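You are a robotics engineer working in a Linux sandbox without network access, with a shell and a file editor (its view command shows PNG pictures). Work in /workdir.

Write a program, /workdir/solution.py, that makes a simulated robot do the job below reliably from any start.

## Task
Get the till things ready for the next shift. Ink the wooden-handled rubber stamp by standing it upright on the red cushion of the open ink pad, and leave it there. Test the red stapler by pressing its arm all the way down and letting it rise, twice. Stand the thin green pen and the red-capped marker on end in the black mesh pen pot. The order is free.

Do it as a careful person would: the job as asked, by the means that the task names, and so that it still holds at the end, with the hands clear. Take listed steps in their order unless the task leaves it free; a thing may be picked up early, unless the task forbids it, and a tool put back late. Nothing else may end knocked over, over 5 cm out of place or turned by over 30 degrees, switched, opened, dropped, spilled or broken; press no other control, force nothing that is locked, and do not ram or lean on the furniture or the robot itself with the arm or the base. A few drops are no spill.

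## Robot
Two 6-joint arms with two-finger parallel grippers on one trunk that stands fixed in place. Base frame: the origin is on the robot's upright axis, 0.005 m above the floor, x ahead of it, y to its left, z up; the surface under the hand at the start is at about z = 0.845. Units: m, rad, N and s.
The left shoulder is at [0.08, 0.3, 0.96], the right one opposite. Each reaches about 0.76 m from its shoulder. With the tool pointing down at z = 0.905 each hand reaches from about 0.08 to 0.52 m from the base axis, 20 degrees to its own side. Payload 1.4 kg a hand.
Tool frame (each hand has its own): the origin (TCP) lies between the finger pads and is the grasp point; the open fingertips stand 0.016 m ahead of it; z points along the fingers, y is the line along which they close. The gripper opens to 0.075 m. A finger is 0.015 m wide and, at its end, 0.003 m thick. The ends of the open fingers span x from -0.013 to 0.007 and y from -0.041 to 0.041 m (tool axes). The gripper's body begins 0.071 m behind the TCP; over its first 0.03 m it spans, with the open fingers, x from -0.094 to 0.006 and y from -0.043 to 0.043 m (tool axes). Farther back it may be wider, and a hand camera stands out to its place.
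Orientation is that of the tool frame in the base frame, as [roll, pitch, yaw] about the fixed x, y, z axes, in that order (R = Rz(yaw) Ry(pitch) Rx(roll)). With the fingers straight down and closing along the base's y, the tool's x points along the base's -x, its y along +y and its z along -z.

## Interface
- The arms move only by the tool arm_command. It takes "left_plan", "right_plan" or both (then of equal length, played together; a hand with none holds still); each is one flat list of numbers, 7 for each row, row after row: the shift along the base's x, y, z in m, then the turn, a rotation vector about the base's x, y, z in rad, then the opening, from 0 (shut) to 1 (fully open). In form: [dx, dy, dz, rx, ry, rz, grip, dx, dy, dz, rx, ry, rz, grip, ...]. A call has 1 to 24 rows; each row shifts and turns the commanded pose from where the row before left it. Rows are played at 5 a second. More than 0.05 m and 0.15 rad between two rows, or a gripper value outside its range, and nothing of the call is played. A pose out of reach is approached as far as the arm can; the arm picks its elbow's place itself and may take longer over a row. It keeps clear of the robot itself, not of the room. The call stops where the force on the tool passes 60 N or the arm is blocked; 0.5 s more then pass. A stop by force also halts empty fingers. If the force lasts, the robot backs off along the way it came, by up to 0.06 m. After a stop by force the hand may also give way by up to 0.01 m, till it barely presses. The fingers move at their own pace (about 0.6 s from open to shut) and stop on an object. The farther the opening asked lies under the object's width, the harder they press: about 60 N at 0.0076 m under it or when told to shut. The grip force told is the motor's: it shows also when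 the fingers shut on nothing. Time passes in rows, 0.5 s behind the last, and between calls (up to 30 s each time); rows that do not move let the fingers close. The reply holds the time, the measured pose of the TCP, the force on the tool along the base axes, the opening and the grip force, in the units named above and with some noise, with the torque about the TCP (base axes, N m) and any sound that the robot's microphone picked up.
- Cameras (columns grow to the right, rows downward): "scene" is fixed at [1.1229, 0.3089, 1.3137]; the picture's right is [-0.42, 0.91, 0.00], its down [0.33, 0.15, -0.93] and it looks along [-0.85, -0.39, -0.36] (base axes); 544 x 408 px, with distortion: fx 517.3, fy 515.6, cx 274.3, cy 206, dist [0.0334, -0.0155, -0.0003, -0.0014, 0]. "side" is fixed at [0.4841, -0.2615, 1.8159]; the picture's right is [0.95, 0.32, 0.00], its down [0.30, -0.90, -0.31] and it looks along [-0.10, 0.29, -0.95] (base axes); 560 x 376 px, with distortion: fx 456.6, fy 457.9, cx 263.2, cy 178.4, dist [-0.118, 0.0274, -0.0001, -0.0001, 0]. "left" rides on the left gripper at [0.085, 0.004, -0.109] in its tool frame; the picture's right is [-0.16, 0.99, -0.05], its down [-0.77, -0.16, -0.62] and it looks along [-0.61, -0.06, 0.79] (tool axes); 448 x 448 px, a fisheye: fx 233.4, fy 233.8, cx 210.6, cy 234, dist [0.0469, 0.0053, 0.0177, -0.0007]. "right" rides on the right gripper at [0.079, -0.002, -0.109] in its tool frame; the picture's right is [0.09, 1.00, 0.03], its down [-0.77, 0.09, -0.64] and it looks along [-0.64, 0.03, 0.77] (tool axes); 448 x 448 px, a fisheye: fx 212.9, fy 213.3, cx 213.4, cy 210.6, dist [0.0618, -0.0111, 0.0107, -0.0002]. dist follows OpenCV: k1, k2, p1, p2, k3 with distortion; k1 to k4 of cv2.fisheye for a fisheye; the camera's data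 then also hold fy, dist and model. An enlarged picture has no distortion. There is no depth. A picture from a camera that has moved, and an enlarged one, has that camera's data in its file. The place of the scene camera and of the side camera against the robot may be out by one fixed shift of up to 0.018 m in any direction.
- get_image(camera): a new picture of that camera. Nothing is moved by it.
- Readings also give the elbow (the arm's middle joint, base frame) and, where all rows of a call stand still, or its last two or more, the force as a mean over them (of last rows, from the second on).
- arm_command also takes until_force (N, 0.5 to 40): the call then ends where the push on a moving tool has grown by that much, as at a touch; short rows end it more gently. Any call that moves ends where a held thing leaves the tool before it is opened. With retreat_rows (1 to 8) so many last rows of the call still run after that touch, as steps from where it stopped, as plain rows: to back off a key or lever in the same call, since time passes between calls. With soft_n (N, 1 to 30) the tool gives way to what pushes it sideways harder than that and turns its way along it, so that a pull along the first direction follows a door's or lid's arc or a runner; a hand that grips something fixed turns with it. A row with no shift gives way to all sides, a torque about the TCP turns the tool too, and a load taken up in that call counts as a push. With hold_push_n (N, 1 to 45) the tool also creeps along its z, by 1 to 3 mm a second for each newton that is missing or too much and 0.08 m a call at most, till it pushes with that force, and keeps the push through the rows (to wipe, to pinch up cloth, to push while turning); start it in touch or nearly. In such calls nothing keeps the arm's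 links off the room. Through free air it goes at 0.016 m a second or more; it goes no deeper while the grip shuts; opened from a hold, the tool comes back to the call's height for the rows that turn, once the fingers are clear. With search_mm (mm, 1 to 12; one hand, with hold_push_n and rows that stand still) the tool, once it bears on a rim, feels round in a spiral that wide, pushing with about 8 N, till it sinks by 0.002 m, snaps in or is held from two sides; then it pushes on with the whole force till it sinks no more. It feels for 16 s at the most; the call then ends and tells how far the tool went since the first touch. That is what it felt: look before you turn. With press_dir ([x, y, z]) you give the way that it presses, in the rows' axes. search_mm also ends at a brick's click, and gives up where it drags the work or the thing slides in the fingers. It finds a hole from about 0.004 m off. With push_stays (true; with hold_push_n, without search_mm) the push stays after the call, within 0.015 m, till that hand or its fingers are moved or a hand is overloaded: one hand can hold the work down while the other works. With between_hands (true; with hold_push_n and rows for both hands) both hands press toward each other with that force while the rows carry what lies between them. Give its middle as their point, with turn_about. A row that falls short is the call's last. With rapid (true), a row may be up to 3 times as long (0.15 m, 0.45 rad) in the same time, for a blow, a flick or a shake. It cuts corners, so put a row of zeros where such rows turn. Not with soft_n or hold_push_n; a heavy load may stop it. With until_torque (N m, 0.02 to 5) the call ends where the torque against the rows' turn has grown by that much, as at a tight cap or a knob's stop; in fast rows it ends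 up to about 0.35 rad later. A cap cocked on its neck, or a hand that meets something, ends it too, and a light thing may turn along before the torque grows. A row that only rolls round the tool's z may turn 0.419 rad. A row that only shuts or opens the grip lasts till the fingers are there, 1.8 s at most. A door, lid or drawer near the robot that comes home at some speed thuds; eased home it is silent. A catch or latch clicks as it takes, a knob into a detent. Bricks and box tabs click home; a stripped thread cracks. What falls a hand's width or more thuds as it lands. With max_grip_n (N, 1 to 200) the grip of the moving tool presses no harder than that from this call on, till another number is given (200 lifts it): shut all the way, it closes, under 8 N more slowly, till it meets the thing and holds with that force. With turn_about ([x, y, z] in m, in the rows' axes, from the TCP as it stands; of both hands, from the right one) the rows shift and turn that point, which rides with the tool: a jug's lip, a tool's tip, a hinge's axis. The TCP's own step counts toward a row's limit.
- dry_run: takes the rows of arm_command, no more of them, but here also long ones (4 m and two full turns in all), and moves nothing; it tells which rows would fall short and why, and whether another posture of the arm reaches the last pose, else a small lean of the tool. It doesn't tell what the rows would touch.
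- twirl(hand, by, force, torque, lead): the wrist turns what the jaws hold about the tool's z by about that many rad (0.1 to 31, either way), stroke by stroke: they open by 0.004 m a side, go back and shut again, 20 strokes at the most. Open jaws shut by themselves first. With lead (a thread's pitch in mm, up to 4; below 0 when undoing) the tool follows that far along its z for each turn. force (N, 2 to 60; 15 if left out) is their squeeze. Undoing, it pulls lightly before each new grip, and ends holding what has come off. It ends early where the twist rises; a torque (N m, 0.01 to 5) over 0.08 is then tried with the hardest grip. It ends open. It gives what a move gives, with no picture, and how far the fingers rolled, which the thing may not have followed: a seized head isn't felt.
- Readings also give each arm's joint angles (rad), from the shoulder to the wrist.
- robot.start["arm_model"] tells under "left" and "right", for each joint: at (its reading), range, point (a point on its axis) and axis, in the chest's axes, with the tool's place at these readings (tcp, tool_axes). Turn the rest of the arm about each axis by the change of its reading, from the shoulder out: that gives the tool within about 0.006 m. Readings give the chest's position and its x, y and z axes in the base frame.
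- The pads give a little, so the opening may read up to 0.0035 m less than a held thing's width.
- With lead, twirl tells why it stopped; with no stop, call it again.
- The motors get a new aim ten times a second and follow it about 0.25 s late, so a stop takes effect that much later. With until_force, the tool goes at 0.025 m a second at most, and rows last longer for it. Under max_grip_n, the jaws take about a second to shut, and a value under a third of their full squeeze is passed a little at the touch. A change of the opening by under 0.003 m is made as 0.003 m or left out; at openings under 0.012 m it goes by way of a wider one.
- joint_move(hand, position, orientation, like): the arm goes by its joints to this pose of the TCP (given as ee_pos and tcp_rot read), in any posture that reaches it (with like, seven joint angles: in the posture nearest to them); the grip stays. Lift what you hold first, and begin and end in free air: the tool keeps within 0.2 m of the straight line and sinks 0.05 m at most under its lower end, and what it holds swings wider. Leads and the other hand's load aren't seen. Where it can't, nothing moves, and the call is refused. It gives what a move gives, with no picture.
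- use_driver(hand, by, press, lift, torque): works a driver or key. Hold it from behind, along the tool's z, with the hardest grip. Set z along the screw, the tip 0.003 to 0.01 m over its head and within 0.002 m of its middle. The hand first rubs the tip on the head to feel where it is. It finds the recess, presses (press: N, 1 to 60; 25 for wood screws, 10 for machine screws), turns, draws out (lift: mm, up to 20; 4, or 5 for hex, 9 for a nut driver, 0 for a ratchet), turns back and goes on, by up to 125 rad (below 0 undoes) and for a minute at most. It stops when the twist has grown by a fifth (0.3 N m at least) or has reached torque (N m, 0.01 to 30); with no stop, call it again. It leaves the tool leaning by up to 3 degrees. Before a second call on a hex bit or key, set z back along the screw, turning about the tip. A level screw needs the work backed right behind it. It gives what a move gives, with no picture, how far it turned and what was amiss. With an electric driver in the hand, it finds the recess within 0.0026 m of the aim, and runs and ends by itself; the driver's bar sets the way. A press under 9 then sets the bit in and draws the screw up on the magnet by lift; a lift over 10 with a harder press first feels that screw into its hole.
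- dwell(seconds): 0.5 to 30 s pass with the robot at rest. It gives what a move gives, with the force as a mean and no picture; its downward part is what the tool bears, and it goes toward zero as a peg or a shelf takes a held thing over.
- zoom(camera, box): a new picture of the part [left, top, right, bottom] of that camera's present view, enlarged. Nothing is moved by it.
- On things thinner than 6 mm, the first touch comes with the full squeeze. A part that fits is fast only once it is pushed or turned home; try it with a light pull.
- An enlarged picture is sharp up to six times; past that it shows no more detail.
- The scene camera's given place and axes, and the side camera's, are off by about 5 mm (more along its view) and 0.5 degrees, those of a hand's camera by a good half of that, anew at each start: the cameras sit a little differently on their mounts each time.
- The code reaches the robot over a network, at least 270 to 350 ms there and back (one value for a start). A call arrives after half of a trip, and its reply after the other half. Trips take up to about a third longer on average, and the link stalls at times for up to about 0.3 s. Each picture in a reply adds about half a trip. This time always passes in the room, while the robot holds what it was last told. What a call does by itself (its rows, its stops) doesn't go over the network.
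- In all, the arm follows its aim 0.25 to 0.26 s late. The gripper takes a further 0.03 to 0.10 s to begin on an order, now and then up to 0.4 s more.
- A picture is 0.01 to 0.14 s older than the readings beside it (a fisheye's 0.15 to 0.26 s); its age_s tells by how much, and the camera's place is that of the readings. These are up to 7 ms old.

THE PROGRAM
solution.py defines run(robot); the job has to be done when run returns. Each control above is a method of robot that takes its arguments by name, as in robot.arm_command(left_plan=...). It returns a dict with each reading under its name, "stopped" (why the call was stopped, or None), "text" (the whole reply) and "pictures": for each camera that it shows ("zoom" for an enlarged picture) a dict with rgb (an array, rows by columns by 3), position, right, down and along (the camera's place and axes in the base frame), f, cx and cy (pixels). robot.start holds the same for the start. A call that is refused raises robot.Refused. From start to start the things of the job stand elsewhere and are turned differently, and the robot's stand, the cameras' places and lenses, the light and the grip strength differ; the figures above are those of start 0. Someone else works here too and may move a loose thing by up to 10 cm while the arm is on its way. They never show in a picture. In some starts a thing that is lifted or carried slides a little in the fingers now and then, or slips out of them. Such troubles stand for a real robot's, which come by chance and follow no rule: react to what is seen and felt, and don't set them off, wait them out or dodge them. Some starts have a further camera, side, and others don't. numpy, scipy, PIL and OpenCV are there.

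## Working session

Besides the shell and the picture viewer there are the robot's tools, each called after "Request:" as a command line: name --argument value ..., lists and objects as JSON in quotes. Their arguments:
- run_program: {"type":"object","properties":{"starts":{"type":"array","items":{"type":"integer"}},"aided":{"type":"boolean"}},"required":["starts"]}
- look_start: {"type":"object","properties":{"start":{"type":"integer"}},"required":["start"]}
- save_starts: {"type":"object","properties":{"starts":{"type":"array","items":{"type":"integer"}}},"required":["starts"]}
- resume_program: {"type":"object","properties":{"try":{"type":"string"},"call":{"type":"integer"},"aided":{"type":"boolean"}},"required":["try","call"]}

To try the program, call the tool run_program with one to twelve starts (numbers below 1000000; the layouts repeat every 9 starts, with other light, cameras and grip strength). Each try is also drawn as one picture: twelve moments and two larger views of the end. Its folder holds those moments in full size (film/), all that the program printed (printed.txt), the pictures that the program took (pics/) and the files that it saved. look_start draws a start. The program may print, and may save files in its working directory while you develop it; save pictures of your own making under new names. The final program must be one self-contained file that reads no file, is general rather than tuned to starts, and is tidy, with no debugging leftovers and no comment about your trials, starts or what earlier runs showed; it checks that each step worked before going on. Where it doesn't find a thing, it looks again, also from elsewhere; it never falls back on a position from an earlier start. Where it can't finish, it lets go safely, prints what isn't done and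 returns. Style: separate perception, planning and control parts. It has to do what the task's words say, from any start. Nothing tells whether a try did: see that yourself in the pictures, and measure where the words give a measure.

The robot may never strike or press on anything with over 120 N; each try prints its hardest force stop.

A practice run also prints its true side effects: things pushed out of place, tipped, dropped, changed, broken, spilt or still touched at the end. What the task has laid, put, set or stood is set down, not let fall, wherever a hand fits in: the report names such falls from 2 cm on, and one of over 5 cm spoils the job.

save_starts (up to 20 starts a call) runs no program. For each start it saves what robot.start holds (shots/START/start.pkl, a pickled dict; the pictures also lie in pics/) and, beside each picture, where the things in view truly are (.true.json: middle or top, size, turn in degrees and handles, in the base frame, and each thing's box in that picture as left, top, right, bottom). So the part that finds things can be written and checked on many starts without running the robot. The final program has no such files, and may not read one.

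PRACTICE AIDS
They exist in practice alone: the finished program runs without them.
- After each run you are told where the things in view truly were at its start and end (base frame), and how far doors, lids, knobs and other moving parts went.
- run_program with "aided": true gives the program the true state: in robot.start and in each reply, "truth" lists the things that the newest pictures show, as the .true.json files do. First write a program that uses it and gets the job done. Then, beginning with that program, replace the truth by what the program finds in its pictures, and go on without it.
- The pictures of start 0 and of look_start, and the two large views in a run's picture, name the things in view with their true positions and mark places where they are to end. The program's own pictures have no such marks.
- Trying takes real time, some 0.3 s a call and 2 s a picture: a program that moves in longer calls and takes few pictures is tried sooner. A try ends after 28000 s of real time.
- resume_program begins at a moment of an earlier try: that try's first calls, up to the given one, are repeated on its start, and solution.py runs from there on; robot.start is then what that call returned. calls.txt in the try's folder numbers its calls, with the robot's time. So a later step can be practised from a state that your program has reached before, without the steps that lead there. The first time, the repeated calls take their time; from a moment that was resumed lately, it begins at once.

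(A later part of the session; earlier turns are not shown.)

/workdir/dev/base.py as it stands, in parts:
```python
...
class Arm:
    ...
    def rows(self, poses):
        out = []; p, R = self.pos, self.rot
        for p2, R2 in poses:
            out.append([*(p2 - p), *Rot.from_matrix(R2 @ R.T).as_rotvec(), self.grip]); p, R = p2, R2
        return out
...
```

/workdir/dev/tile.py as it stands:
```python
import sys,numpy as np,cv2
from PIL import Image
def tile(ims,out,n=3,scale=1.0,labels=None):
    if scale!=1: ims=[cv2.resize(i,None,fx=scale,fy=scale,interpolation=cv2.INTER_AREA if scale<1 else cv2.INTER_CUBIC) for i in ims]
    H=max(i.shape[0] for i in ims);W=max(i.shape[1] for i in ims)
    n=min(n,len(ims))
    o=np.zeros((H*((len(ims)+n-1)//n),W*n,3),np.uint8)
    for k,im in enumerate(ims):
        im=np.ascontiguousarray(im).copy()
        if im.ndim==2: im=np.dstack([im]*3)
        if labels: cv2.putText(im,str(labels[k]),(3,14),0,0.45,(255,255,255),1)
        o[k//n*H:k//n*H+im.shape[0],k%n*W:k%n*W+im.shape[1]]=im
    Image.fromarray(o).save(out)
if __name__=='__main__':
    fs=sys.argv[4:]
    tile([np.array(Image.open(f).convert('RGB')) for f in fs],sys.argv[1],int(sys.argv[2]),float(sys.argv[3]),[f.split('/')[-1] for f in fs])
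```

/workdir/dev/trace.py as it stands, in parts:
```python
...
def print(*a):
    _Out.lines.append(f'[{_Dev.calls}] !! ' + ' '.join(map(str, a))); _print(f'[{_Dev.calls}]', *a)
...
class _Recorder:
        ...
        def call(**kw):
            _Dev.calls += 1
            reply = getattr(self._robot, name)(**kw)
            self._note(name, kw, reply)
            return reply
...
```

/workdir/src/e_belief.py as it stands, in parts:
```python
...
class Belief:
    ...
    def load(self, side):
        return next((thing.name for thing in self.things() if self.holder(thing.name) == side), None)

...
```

```bash
cd /workdir && cat > dev/calls.py <<'E'
"""calls.py RUN first last thing: readings and the thing's true place call by call."""
import pickle,sys,numpy as np
L=pickle.load(open(sys.argv[1]+'/log.pkl','rb'))
for i in range(int(sys.argv[2]),min(int(sys.argv[3])+1,len(L))):
    n,kw,r=L[i]
    if n!='arm_command': continue
    s='left' if 'left_plan' in kw else 'right'; rows=np.array(kw[s+'_plan']).reshape(-1,7)
    tr=[(t['centre'],t['yaw']) for nm in sys.argv[4:] for t in r.get('truth') or [] if t['name']==nm]
    print(i,s[0],len(rows),(rows[:,:3].sum(0)*1000).round(0),'g',rows[-1,6].round(2),r[s+'_ee_pos'],'gap',r[s+'_finger_gap'],'gf',r[s+'_gripper_force'],'F',r[s+'_wrist_force'],tr,'STOP' if r['stopped'] else '',[l for l in r['text'].split('\n') if 'sound' in l or 'heard' in l or 'thud' in l])
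E
python dev/calls.py runs/013_start16 224 235 "marker pen"; python dev/calls.py runs/013_start14 237 245 "marker pen";python dev/calls.py runs/013_start7 292 318 "marker pen" "pen pot"; python dev/calls.py runs/013_start15 389 397 "marker pen"; python dev/calls.py runs/013_start13 179 187 "pen"
```

```text
224 r 1 [ 0.  0. -5.] g 0.56 [0.4892, -0.1781, 0.8762] gap 0.0414 gf 0.0 F [8.0, 0.3, 4.4] [([0.526, -0.182, 0.869], -5.0)]  []
225 r 1 [ 0.  0. -5.] g 0.56 [0.489, -0.1781, 0.8759] gap 0.0414 gf 0.2 F [-0.9, -1.8, 4.4] [([0.526, -0.182, 0.869], -5.0)]  []
226 r 1 [-3. -1. -5.] g 0.56 [0.489, -0.1789, 0.8757] gap 0.0414 gf 0.0 F [-4.9, -1.7, 3.7] [([0.526, -0.182, 0.869], -5.0)]  []
227 r 1 [-2. -1. -5.] g 0.56 [0.4892, -0.1796, 0.8756] gap 0.0414 gf 0.1 F [-8.6, -2.5, 3.8] [([0.526, -0.182, 0.869], -5.0)]  []
228 r 2 [ 5.  0. 14.] g 0.56 [0.4896, -0.1794, 0.8764] gap 0.0417 gf 0.1 F [10.4, 2.9, 2.9] [([0.526, -0.182, 0.869], -5.0)]  []
232 r 2 [0. 0. 0.] g 0.0 [0.4899, -0.1778, 0.876] gap 0.0159 gf 40.3 F [3.0, 0.9, 1.3] [([0.526, -0.181, 0.869], -7.0)]  []
233 r 3 [ 0.  0. 25.] g 0.0 [0.486, -0.1793, 0.891] gap 0.0159 gf 39.7 F [-5.3, -1.5, -3.1] [([0.522, -0.182, 0.883], -7.0)]  []
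234 r 1 [ 4.  2. 10.] g 0.0 [0.4905, -0.1771, 0.9006] gap 0.0084 gf 0.0 F [10.7, 2.5, 1.2] [([0.523, -0.18, 0.872], -5.0)]  []
235 r 11 [  5. -15.   1.] g 0.0 [0.4909, -0.1781, 0.9025] gap 0.0 gf 38.7 F [0.1, -0.1, -0.2] [([0.523, -0.179, 0.869], -5.0)] STOP []
237 l 1 [-3.  3. -5.] g 0.56 [0.3631, -0.1852, 0.8792] gap 0.0418 gf 0.1 F [1.6, -4.5, 1.6] [([0.42, -0.181, 0.858], 1.0)]  []
238 l 1 [-1.  1. -5.] g 0.56 [0.3634, -0.1849, 0.8784] gap 0.0418 gf 0.3 F [-2.6, 7.7, -0.6] [([0.42, -0.181, 0.858], 1.0)]  []
239 l 2 [ 5. -3. 13.] g 0.56 [0.3636, -0.1847, 0.8793] gap 0.0418 gf 0.0 F [-1.2, 1.8, -1.5] [([0.42, -0.181, 0.858], 1.0)]  []
243 l 2 [0. 0. 0.] g 0.0 [0.3631, -0.1849, 0.8794] gap 0.0164 gf 33.9 F [-0.4, 1.5, 0.1] [([0.42, -0.179, 0.858], 1.0)]  []
244 l 3 [ 0.  0. 25.] g 0.0 [0.3642, -0.1853, 0.9086] gap 0.0 gf 19.6 F [-2.5, 8.6, -2.4] [([0.409, -0.195, 0.857], 5.0)] STOP []
245 l 5 [ 0.  0. 50.] g 0.0 [0.364, -0.186, 0.9092] gap 0.0 gf 20.5 F [1.2, -2.1, 1.7] [([0.409, -0.195, 0.857], 5.0)] STOP []
292 r 2 [0. 0. 0.] g 0.0 [0.5017, -0.1434, 0.8747] gap 0.0157 gf 39.4 F [-2.9, -1.2, 2.5] [([0.529, -0.174, 0.869], -51.0), ([0.667, -0.193, 0.908], -81.0)]  []
293 r 3 [ 0.  0. 25.] g 0.0 [0.4986, -0.145, 0.8882] gap 0.0157 gf 39.7 F [-3.4, -1.6, -2.3] [([0.526, -0.176, 0.881], -51.0), ([0.667, -0.193, 0.908], -81.0)]  []
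294 r 2 [ 3.  2. 12.] g 0.0 [0.5002, -0.1435, 0.8938] gap 0.0157 gf 40.0 F [5.1, 1.7, -0.6] [([0.527, -0.175, 0.887], -50.0), ([0.667, -0.193, 0.908], -81.0)]  []
298 r 24 [108. -35. 127.] g 0.0 [0.6073, -0.1774, 1.014] gap 0.0146 gf 37.1 F [0.5, 0.8, -2.5] [([0.64, -0.197, 0.962], -53.0), ([0.69, -0.183, 0.908], -71.0)]  []
299 r 20 [ 59. -38.  70.] g 0.0 [0.6694, -0.2173, 1.1001] gap 0.0146 gf 37.7 F [2.6, 1.8, 1.7] [([0.721, -0.215, 1.065], 0.0), ([0.7, -0.177, 0.908], -64.0)]  []
306 r 13 [-49.  50.  -8.] g 0.0 [0.62, -0.17, 1.0949] gap 0.0146 gf 37.7 F [-9.2, -3.7, -6.9] [([0.654, -0.168, 1.04], 3.0), ([0.7, -0.177, 0.908], -64.0)]  []
313 r 1 [-0.  4.  1.] g 0.0 [0.6203, -0.1654, 1.0965] gap 0.0 gf 39.0 F [-4.2, -2.1, -1.7] [([0.709, -0.197, 0.966], 135.0), ([0.702, -0.176, 0.908], -65.0)] STOP []
314 l 7 [ -19. -135.    1.] g 1.0 [0.3429, 0.1845, 1.0734] gap 0.0745 gf 0.1 F [0.7, -0.1, 1.5] [([0.709, -0.197, 0.966], 135.0), ([0.702, -0.176, 0.908], -65.0)]  []
315 r 12 [-273.  -21.  -30.] g 0.0 [0.3485, -0.1872, 1.0659] gap 0.0 gf 39.0 F [0.1, -0.2, -1.1] [([0.709, -0.197, 0.966], 135.0), ([0.702, -0.176, 0.908], -65.0)]  []
316 r 2 [0. 0. 0.] g 1.0 [0.3477, -0.1855, 1.066] gap 0.075 gf 0.0 F [1.3, -0.2, 0.1] [([0.709, -0.197, 0.966], 135.0), ([0.702, -0.176, 0.908], -65.0)]  []
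389 r 2 [0. 0. 0.] g 0.0 [0.4827, -0.1014, 0.86] gap 0.0202 gf 38.2 F [0.4, -1.2, 2.8] [([0.51, -0.15, 0.852], 122.0)]  []
390 r 3 [ 0.  0. 25.] g 0.0 [0.477, -0.1055, 0.8716] gap 0.0202 gf 38.1 F [-2.2, -1.3, -1.2] [([0.505, -0.153, 0.863], 122.0)]  []
391 r 2 [ 6.  4. 14.] g 0.0 [0.4824, -0.1007, 0.8816] gap 0.0202 gf 37.9 F [3.3, 0.7, -1.5] [([0.509, -0.149, 0.872], 122.0)]  []
395 r 24 [115. -32. 145.] g 0.0 [0.5488, -0.1012, 0.9514] gap 0.0 gf 0.1 F [-0.5, 0.2, 0.5] [([0.556, -0.13, 0.851], 138.0)] STOP []
396 r 16 [-201.  -77.  106.] g 0.0 [0.3516, -0.1771, 1.0588] gap 0.0 gf 0.2 F [3.3, 1.4, 2.1] [([0.556, -0.13, 0.851], 138.0)]  []
397 r 2 [0. 0. 0.] g 1.0 [0.3502, -0.1767, 1.0576] gap 0.0749 gf 0.1 F [2.9, 0.9, 1.1] [([0.556, -0.13, 0.851], 138.0)]  []
179 r 2 [0. 0. 0.] g 0.0 [0.388, -0.185, 0.8655] gap 0.0087 gf 36.8 F [-0.4, -1.0, 1.9] [([0.38, -0.139, 0.855], -81.0)]  []
180 r 3 [ 0.  0. 25.] g 0.0 [0.3826, -0.1851, 0.8807] gap 0.0087 gf 37.1 F [-1.4, -0.9, -1.5] [([0.375, -0.14, 0.87], -81.0)]  []
181 r 1 [ 5.  0. 10.] g 0.0 [0.3887, -0.1856, 0.8911] gap 0.0087 gf 37.0 F [-3.5, 1.1, -2.1] [([0.381, -0.139, 0.88], -81.0)]  []
185 r 24 [191. -87. 166.] g 0.0 [0.579, -0.2703, 1.0528] gap 0.0087 gf 37.4 F [-2.2, -0.2, -2.9] [([0.569, -0.247, 1.016], -52.0)]  []
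186 r 10 [ 29. -38.  37.] g 0.0 [0.6118, -0.3077, 1.1078] gap 0.0 gf 42.6 F [-1.2, 0.2, -1.4] [([0.663, -0.296, 0.856], -50.0)] STOP []
187 l 7 [ -15. -135.    0.] g 1.0 [0.3458, 0.1857, 1.0643] gap 0.075 gf 0.0 F [-0.8, 1.6, -0.3] [([0.663, -0.296, 0.856], -50.0)]  []
```

View /workdir/runs/013_start7/film.png

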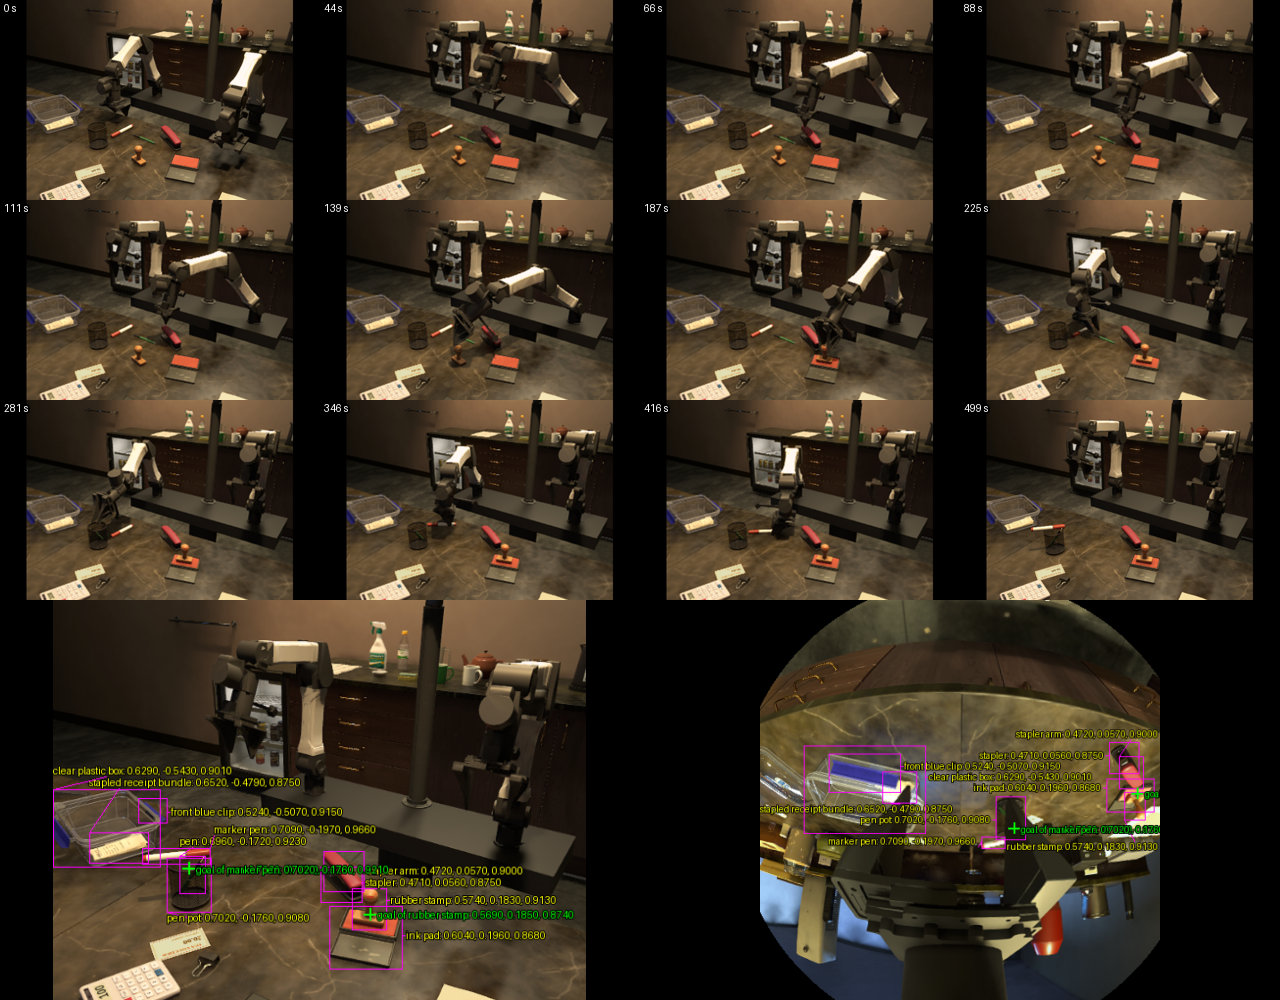

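```bash
cd /workdir && grep -h "in pot" runs/01[0-3]_*/trace.txt | sed 's/.*in pot //' | awk -F'[][]' '{print $1, "|", $6, "| err", $8}' | sort | uniq | cut -c1-90 | awk 'NR%2==0' | head -60; awk '/^\[297 /,/^\[326\]/' runs/013_start7/trace.txt | grep "marker" | cut -c1-140; python dev/replay.py runs/013_start7 295 326 marker --own >/dev/null
```

```text
marker  | 0.2   0.2   0.739 0.208 | err -9.4 -9.8  3.7
marker  | 0.2   0.254 0.732 0.137 | err  -7.8 -13.1  -0.2
marker  | 0.2   0.259 0.6   0.697 | err -11.   -9.8   8.1
marker  | 0.2   0.262 0.728 0.136 | err  -7.9 -13.1   0.1
marker  | 0.2   0.375 0.602 0.807 | err  5.3 -3.6  1.5
marker  | 0.2   0.407 0.786 0.723 | err -2.2  5.4  0.2
marker  | 0.2   0.582 0.612 0.483 | err -4.9 -6.2  3.6
marker  | 0.307 0.152 0.765 0.711 | err -7.6 -4.   4.1
marker  | 0.441 0.685 0.186 0.145 | err 15.5  3.1  2.7
marker  | 0.454 0.684 0.186 0.147 | err 15.7  3.   2.5
marker  | 0.725 0.27  0.769 0.759 | err -5.4  1.6  7.3
pen  | 0.125 0.284 0.657 0.85  | err -5.8  5.2  7.2
pen  | 0.177 0.354 0.694 0.872 | err -0.8  6.4  3.6
pen  | 0.191 0.304 0.697 0.846 | err -0.3  7.1  3.1
pen  | 0.195 0.34  0.846 0.879 | err  2.5  9.8 -0.6
pen  | 0.2   0.205 0.814 0.231 | err -2.1  5.2  5.3
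pen  | 0.2   0.206 0.837 0.844 | err -2.   5.1  5. 
pen  | 0.2   0.217 0.743 0.893 | err 2.9 7.3 0.8
pen  | 0.2   0.293 0.839 0.389 | err -7.9 -1.5  6.9
pen  | 0.2   0.373 0.839 0.336 | err -7.4 -1.6  7.1
pen  | 0.2   0.608 0.265 0.888 | err -1.7  1.1  5.6
pen  | 0.2   0.65  0.248 0.889 | err -3.2  1.1  5.7
pen  | 0.211 0.41  0.767 0.894 | err 5.4 7.4 5.1
pen  | 0.241 0.416 0.699 0.911 | err  4.2 10.3  7.6
pen  | 0.259 0.4   0.723 0.897 | err 5.2 7.9 5.7
pen  | 0.26  0.428 0.336 0.73  | err -4.4 -2.3  8.2
pen  | 0.277 0.657 0.858 0.924 | err 2.1 6.4 5.6
pen  | 0.279 0.551 0.746 0.87  | err 5.5 6.2 1. 
pen  | 0.294 0.353 0.731 0.858 | err 6.  6.3 0.5
pen  | 0.348 0.774 0.604 0.932 | err  0.9 12.7  6.1
pen  | 0.407 0.684 0.576 0.859 | err -0.7 -2.1  3.9
pen  | 0.411 0.589 0.326 0.851 | err -0.4 -1.8  3.6
pen  | 0.474 0.338 0.296 0.91  | err 1.7 0.8 7.1
[297 t426] confirm marker 0.6393 0.4402
[297 t426] load marker True 0.0157
    fit #303 ri marker s0.14 v0.80 z0.4 vote -0.29 size 0.983 err [-42.    2.4  -8.9] yaw 177.2
    fit #304 sc marker s0.05 v0.77 z0.8 vote -0.35 size 0.983 err [-40.5   2.9 -10.8] yaw 156.8
    fit #303 ri marker s0.24 v0.77 z0.9 vote -0.20 size 0.983 err [-35.    2.3  -3. ] yaw -1.4
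    fit #304 sc marker s0.97 v0.86 z4.0 vote 0.41 size 0.982 err [2.1 0.9 2.1] yaw -2.2
    fit #305 si marker s0.74 v0.79 z1.1 vote 0.19 size 0.983 err [2.6 1.4 2.6] yaw -1.0
[305 t440] confirm marker -0.5069 0.6471
[305 t440] load marker True 0.0146
    fit #310 ri marker s0.53 v0.79 z0.5 vote 0.02 size 0.983 err [0.6 1.5 6. ] yaw -1.8
    fit #311 sc marker s0.81 v0.93 z1.1 vote 0.29 size 0.983 err [3.1 1.3 4.8] yaw -1.4
    fit #310 ri marker s0.59 v0.82 z0.8 vote 0.07 size 0.983 err [3.2 1.5 1.8] yaw -1.8
    fit #311 sc marker s0.95 v0.94 z1.4 vote 0.43 size 0.982 err [4.3 1.5 2. ] yaw -0.8
[312 t449] confirm marker 0.6067 0.729
[312 t449] load marker True 0.0146
[313] !! Setback in standing the marker in the pot: stopped in row 1 (right hand): the held thing left the tool; the commanded pose is now t
    fit #317 si marker s0.83 v0.81 z0.1 vote 0.27 size 0.983 err [ 56.  -35.3 -94.5] yaw 0.5
    fit #318 sc marker s0.00 v1.00 z0.1 vote -0.50 size 0.983 err [ 56.  -35.2 -94.5] yaw 0.5
    fit #320 ri marker s0.02 v0.87 z0.1 vote -0.42 size 0.983 err [ 56.  -35.3 -94.5] yaw 0.5
   guess marker [ 0.766 -0.229  0.872] 136 vote -0.46
    fit #317 si marker s0.59 v0.87 z0.1 vote 0.08 size 0.983 err [ 83.6 -62.3 -94.5] yaw -178.6
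    fit #318 sc marker s0.00 v1.00 z0.1 vote -0.50 size 0.983 err [ 83.7 -62.2 -94.5] yaw -178.5
    fit #320 ri marker s0.02 v1.00 z0.1 vote -0.48 size 0.983 err [ 83.5 -62.2 -94.5] yaw -178.5
   guess marker [ 0.794 -0.257  0.872] -44 vote -0.72
    fit #318 sc marker s0.86 v0.86 z0.1 vote 0.31 size 0.983 err [-101.5 -146.4  -94.5] yaw 1.6
    fit #317 si marker s0.00 v1.00 z0.0 vote -0.50 size 0.983 err [-101.5 -146.4  -94.5] yaw 1.6
    fit #320 ri marker s0.00 v1.00 z0.0 vote -0.50 size 0.983 err [-101.5 -146.4  -94.5] yaw 1.6
   guess marker [ 0.607 -0.342  0.872] 136 vote -0.34
    fit #318 sc marker s0.62 v0.90 z0.1 vote 0.11 size 0.983 err [ -74.  -173.4  -94.5] yaw -180.0
    fit #317 si marker s0.00 v1.00 z0.0 vote -0.50 size 0.983 err [ -74.  -173.4  -94.5] yaw -180.0
    fit #320 ri marker s0.00 v1.00 z0.0 vote -0.50 size 0.983 err [ -74.  -173.4  -94.5] yaw -180.0
   guess marker [ 0.635 -0.37   0.872] -44 vote -0.53
    fit #318 sc marker s0.63 v0.90 z0.1 vote 0.11 size 0.983 err [ -74.3 -173.1  -94.5] yaw 179.6
    fit #317 si marker s0.00 v1.00 z0.0 vote -0.50 size 0.983 err [ -74.3 -173.1  -94.5] yaw 179.6
    fit #320 ri marker s0.00 v1.00 z0.1 vote -0.50 size 0.983 err [ -74.4 -173.1  -94.5] yaw 179.6
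   guess marker [ 0.633 -0.37   0.872] -46 vote -0.52
    fit #318 sc marker s0.85 v0.88 z0.3 vote 0.31 size 0.983 err [-101.8 -146.1  -94.5] yaw 1.5
    fit #317 si marker s0.00 v1.00 z0.0 vote -0.50 size 0.983 err [-101.8 -146.1  -94.5] yaw 1.5
    fit #320 ri marker s0.00 v1.00 z0.0 vote -0.50 size 0.983 err [-101.8 -146.1  -94.5] yaw 1.5
   guess marker [ 0.606 -0.342  0.872] 134 vote -0.34
    fit #319 le marker s0.39 v1.00 z0.3 vote -0.11 size 0.983 err [-103.8  436.2  -94.5] yaw 67.2
    fit #317 si marker s0.35 v1.00 z0.7 vote -0.15 size 0.983 err [-111.1  431.2  -94.5] yaw 63.7
    fit #318 sc marker s0.25 v1.00 z0.3 vote -0.25 size 0.983 err [-111.8  432.6  -94.5] yaw 66.8
   guess marker [0.601 0.237 0.872] -156 vote -0.50
    fit #319 le marker s0.25 v1.00 z0.2 vote -0.25 size 0.983 err [-67.6 451.1 -94.5] yaw -112.0
    fit #317 si marker s0.19 v1.00 z0.7 vote -0.31 size 0.983 err [-64.  447.6 -94.5] yaw -116.5
    fit #318 sc marker s0.13 v1.00 z1.3 vote -0.37 size 0.983 err [-41.9 459.7 -94.5] yaw -114.0
   guess marker [0.637 0.253 0.872] 24 vote -0.89
    fit #320 ri marker s0.55 v0.65 z0.5 vote 0.03 size 0.983 err [-146.2 -307.   -94.5] yaw 115.7
    fit #318 sc marker s0.03 v1.00 z0.4 vote -0.47 size 0.983 err [-143.9 -303.3  -94.5] yaw 115.7
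   guess marker [ 0.56  -0.504  0.872] -105 vote -0.37
    fit #320 ri marker s0.40 v0.83 z0.6 vote -0.08 size 0.983 err [-135.5 -275.6  -94.5] yaw -63.9
    fit #317 si marker s0.23 v1.00 z2.7 vote -0.27 size 0.982 err [-144.6 -322.2  -94.3] yaw -47.2
    fit #318 sc marker s0.06 v1.00 z2.7 vote -0.44 size 0.983 err [-202.  -282.5  -94.4] yaw -65.6
   guess marker [ 0.57  -0.466  0.872] 75 vote -0.64
    fit #320 ri marker s0.22 v1.00 z1.7 vote -0.28 size 0.983 err [-128.2 -260.9  -94.5] yaw 113.1
    fit #318 sc marker s0.26 v1.00 z1.9 vote -0.24 size 0.983 err [ -96.1 -239.4  -94.6] yaw 99.9
   guess marker [ 0.62  -0.467  0.872] -114 vote -0.52
    fit #320 ri marker s0.23 v1.00 z1.7 vote -0.27 size 0.983 err [-113.6 -226.4  -94.5] yaw -68.9
    fit #317 si marker s0.21 v1.00 z1.1 vote -0.29 size 0.983 err [ -98.1 -239.9  -94.5] yaw -66.4
    fit #318 sc marker s0.28 v1.00 z1.4 vote -0.22 size 0.983 err [ -93.1 -238.   -94.5] yaw -77.9
   guess marker [ 0.636 -0.431  0.872] 66 vote -0.72
   in pot marker [ 0.696 -0.173  0.923] [-0.399  0.304  0.865] [0.2   0.197 0.103 0.653] err [-12.9  23.7 -43.2] yaw 7.7
```

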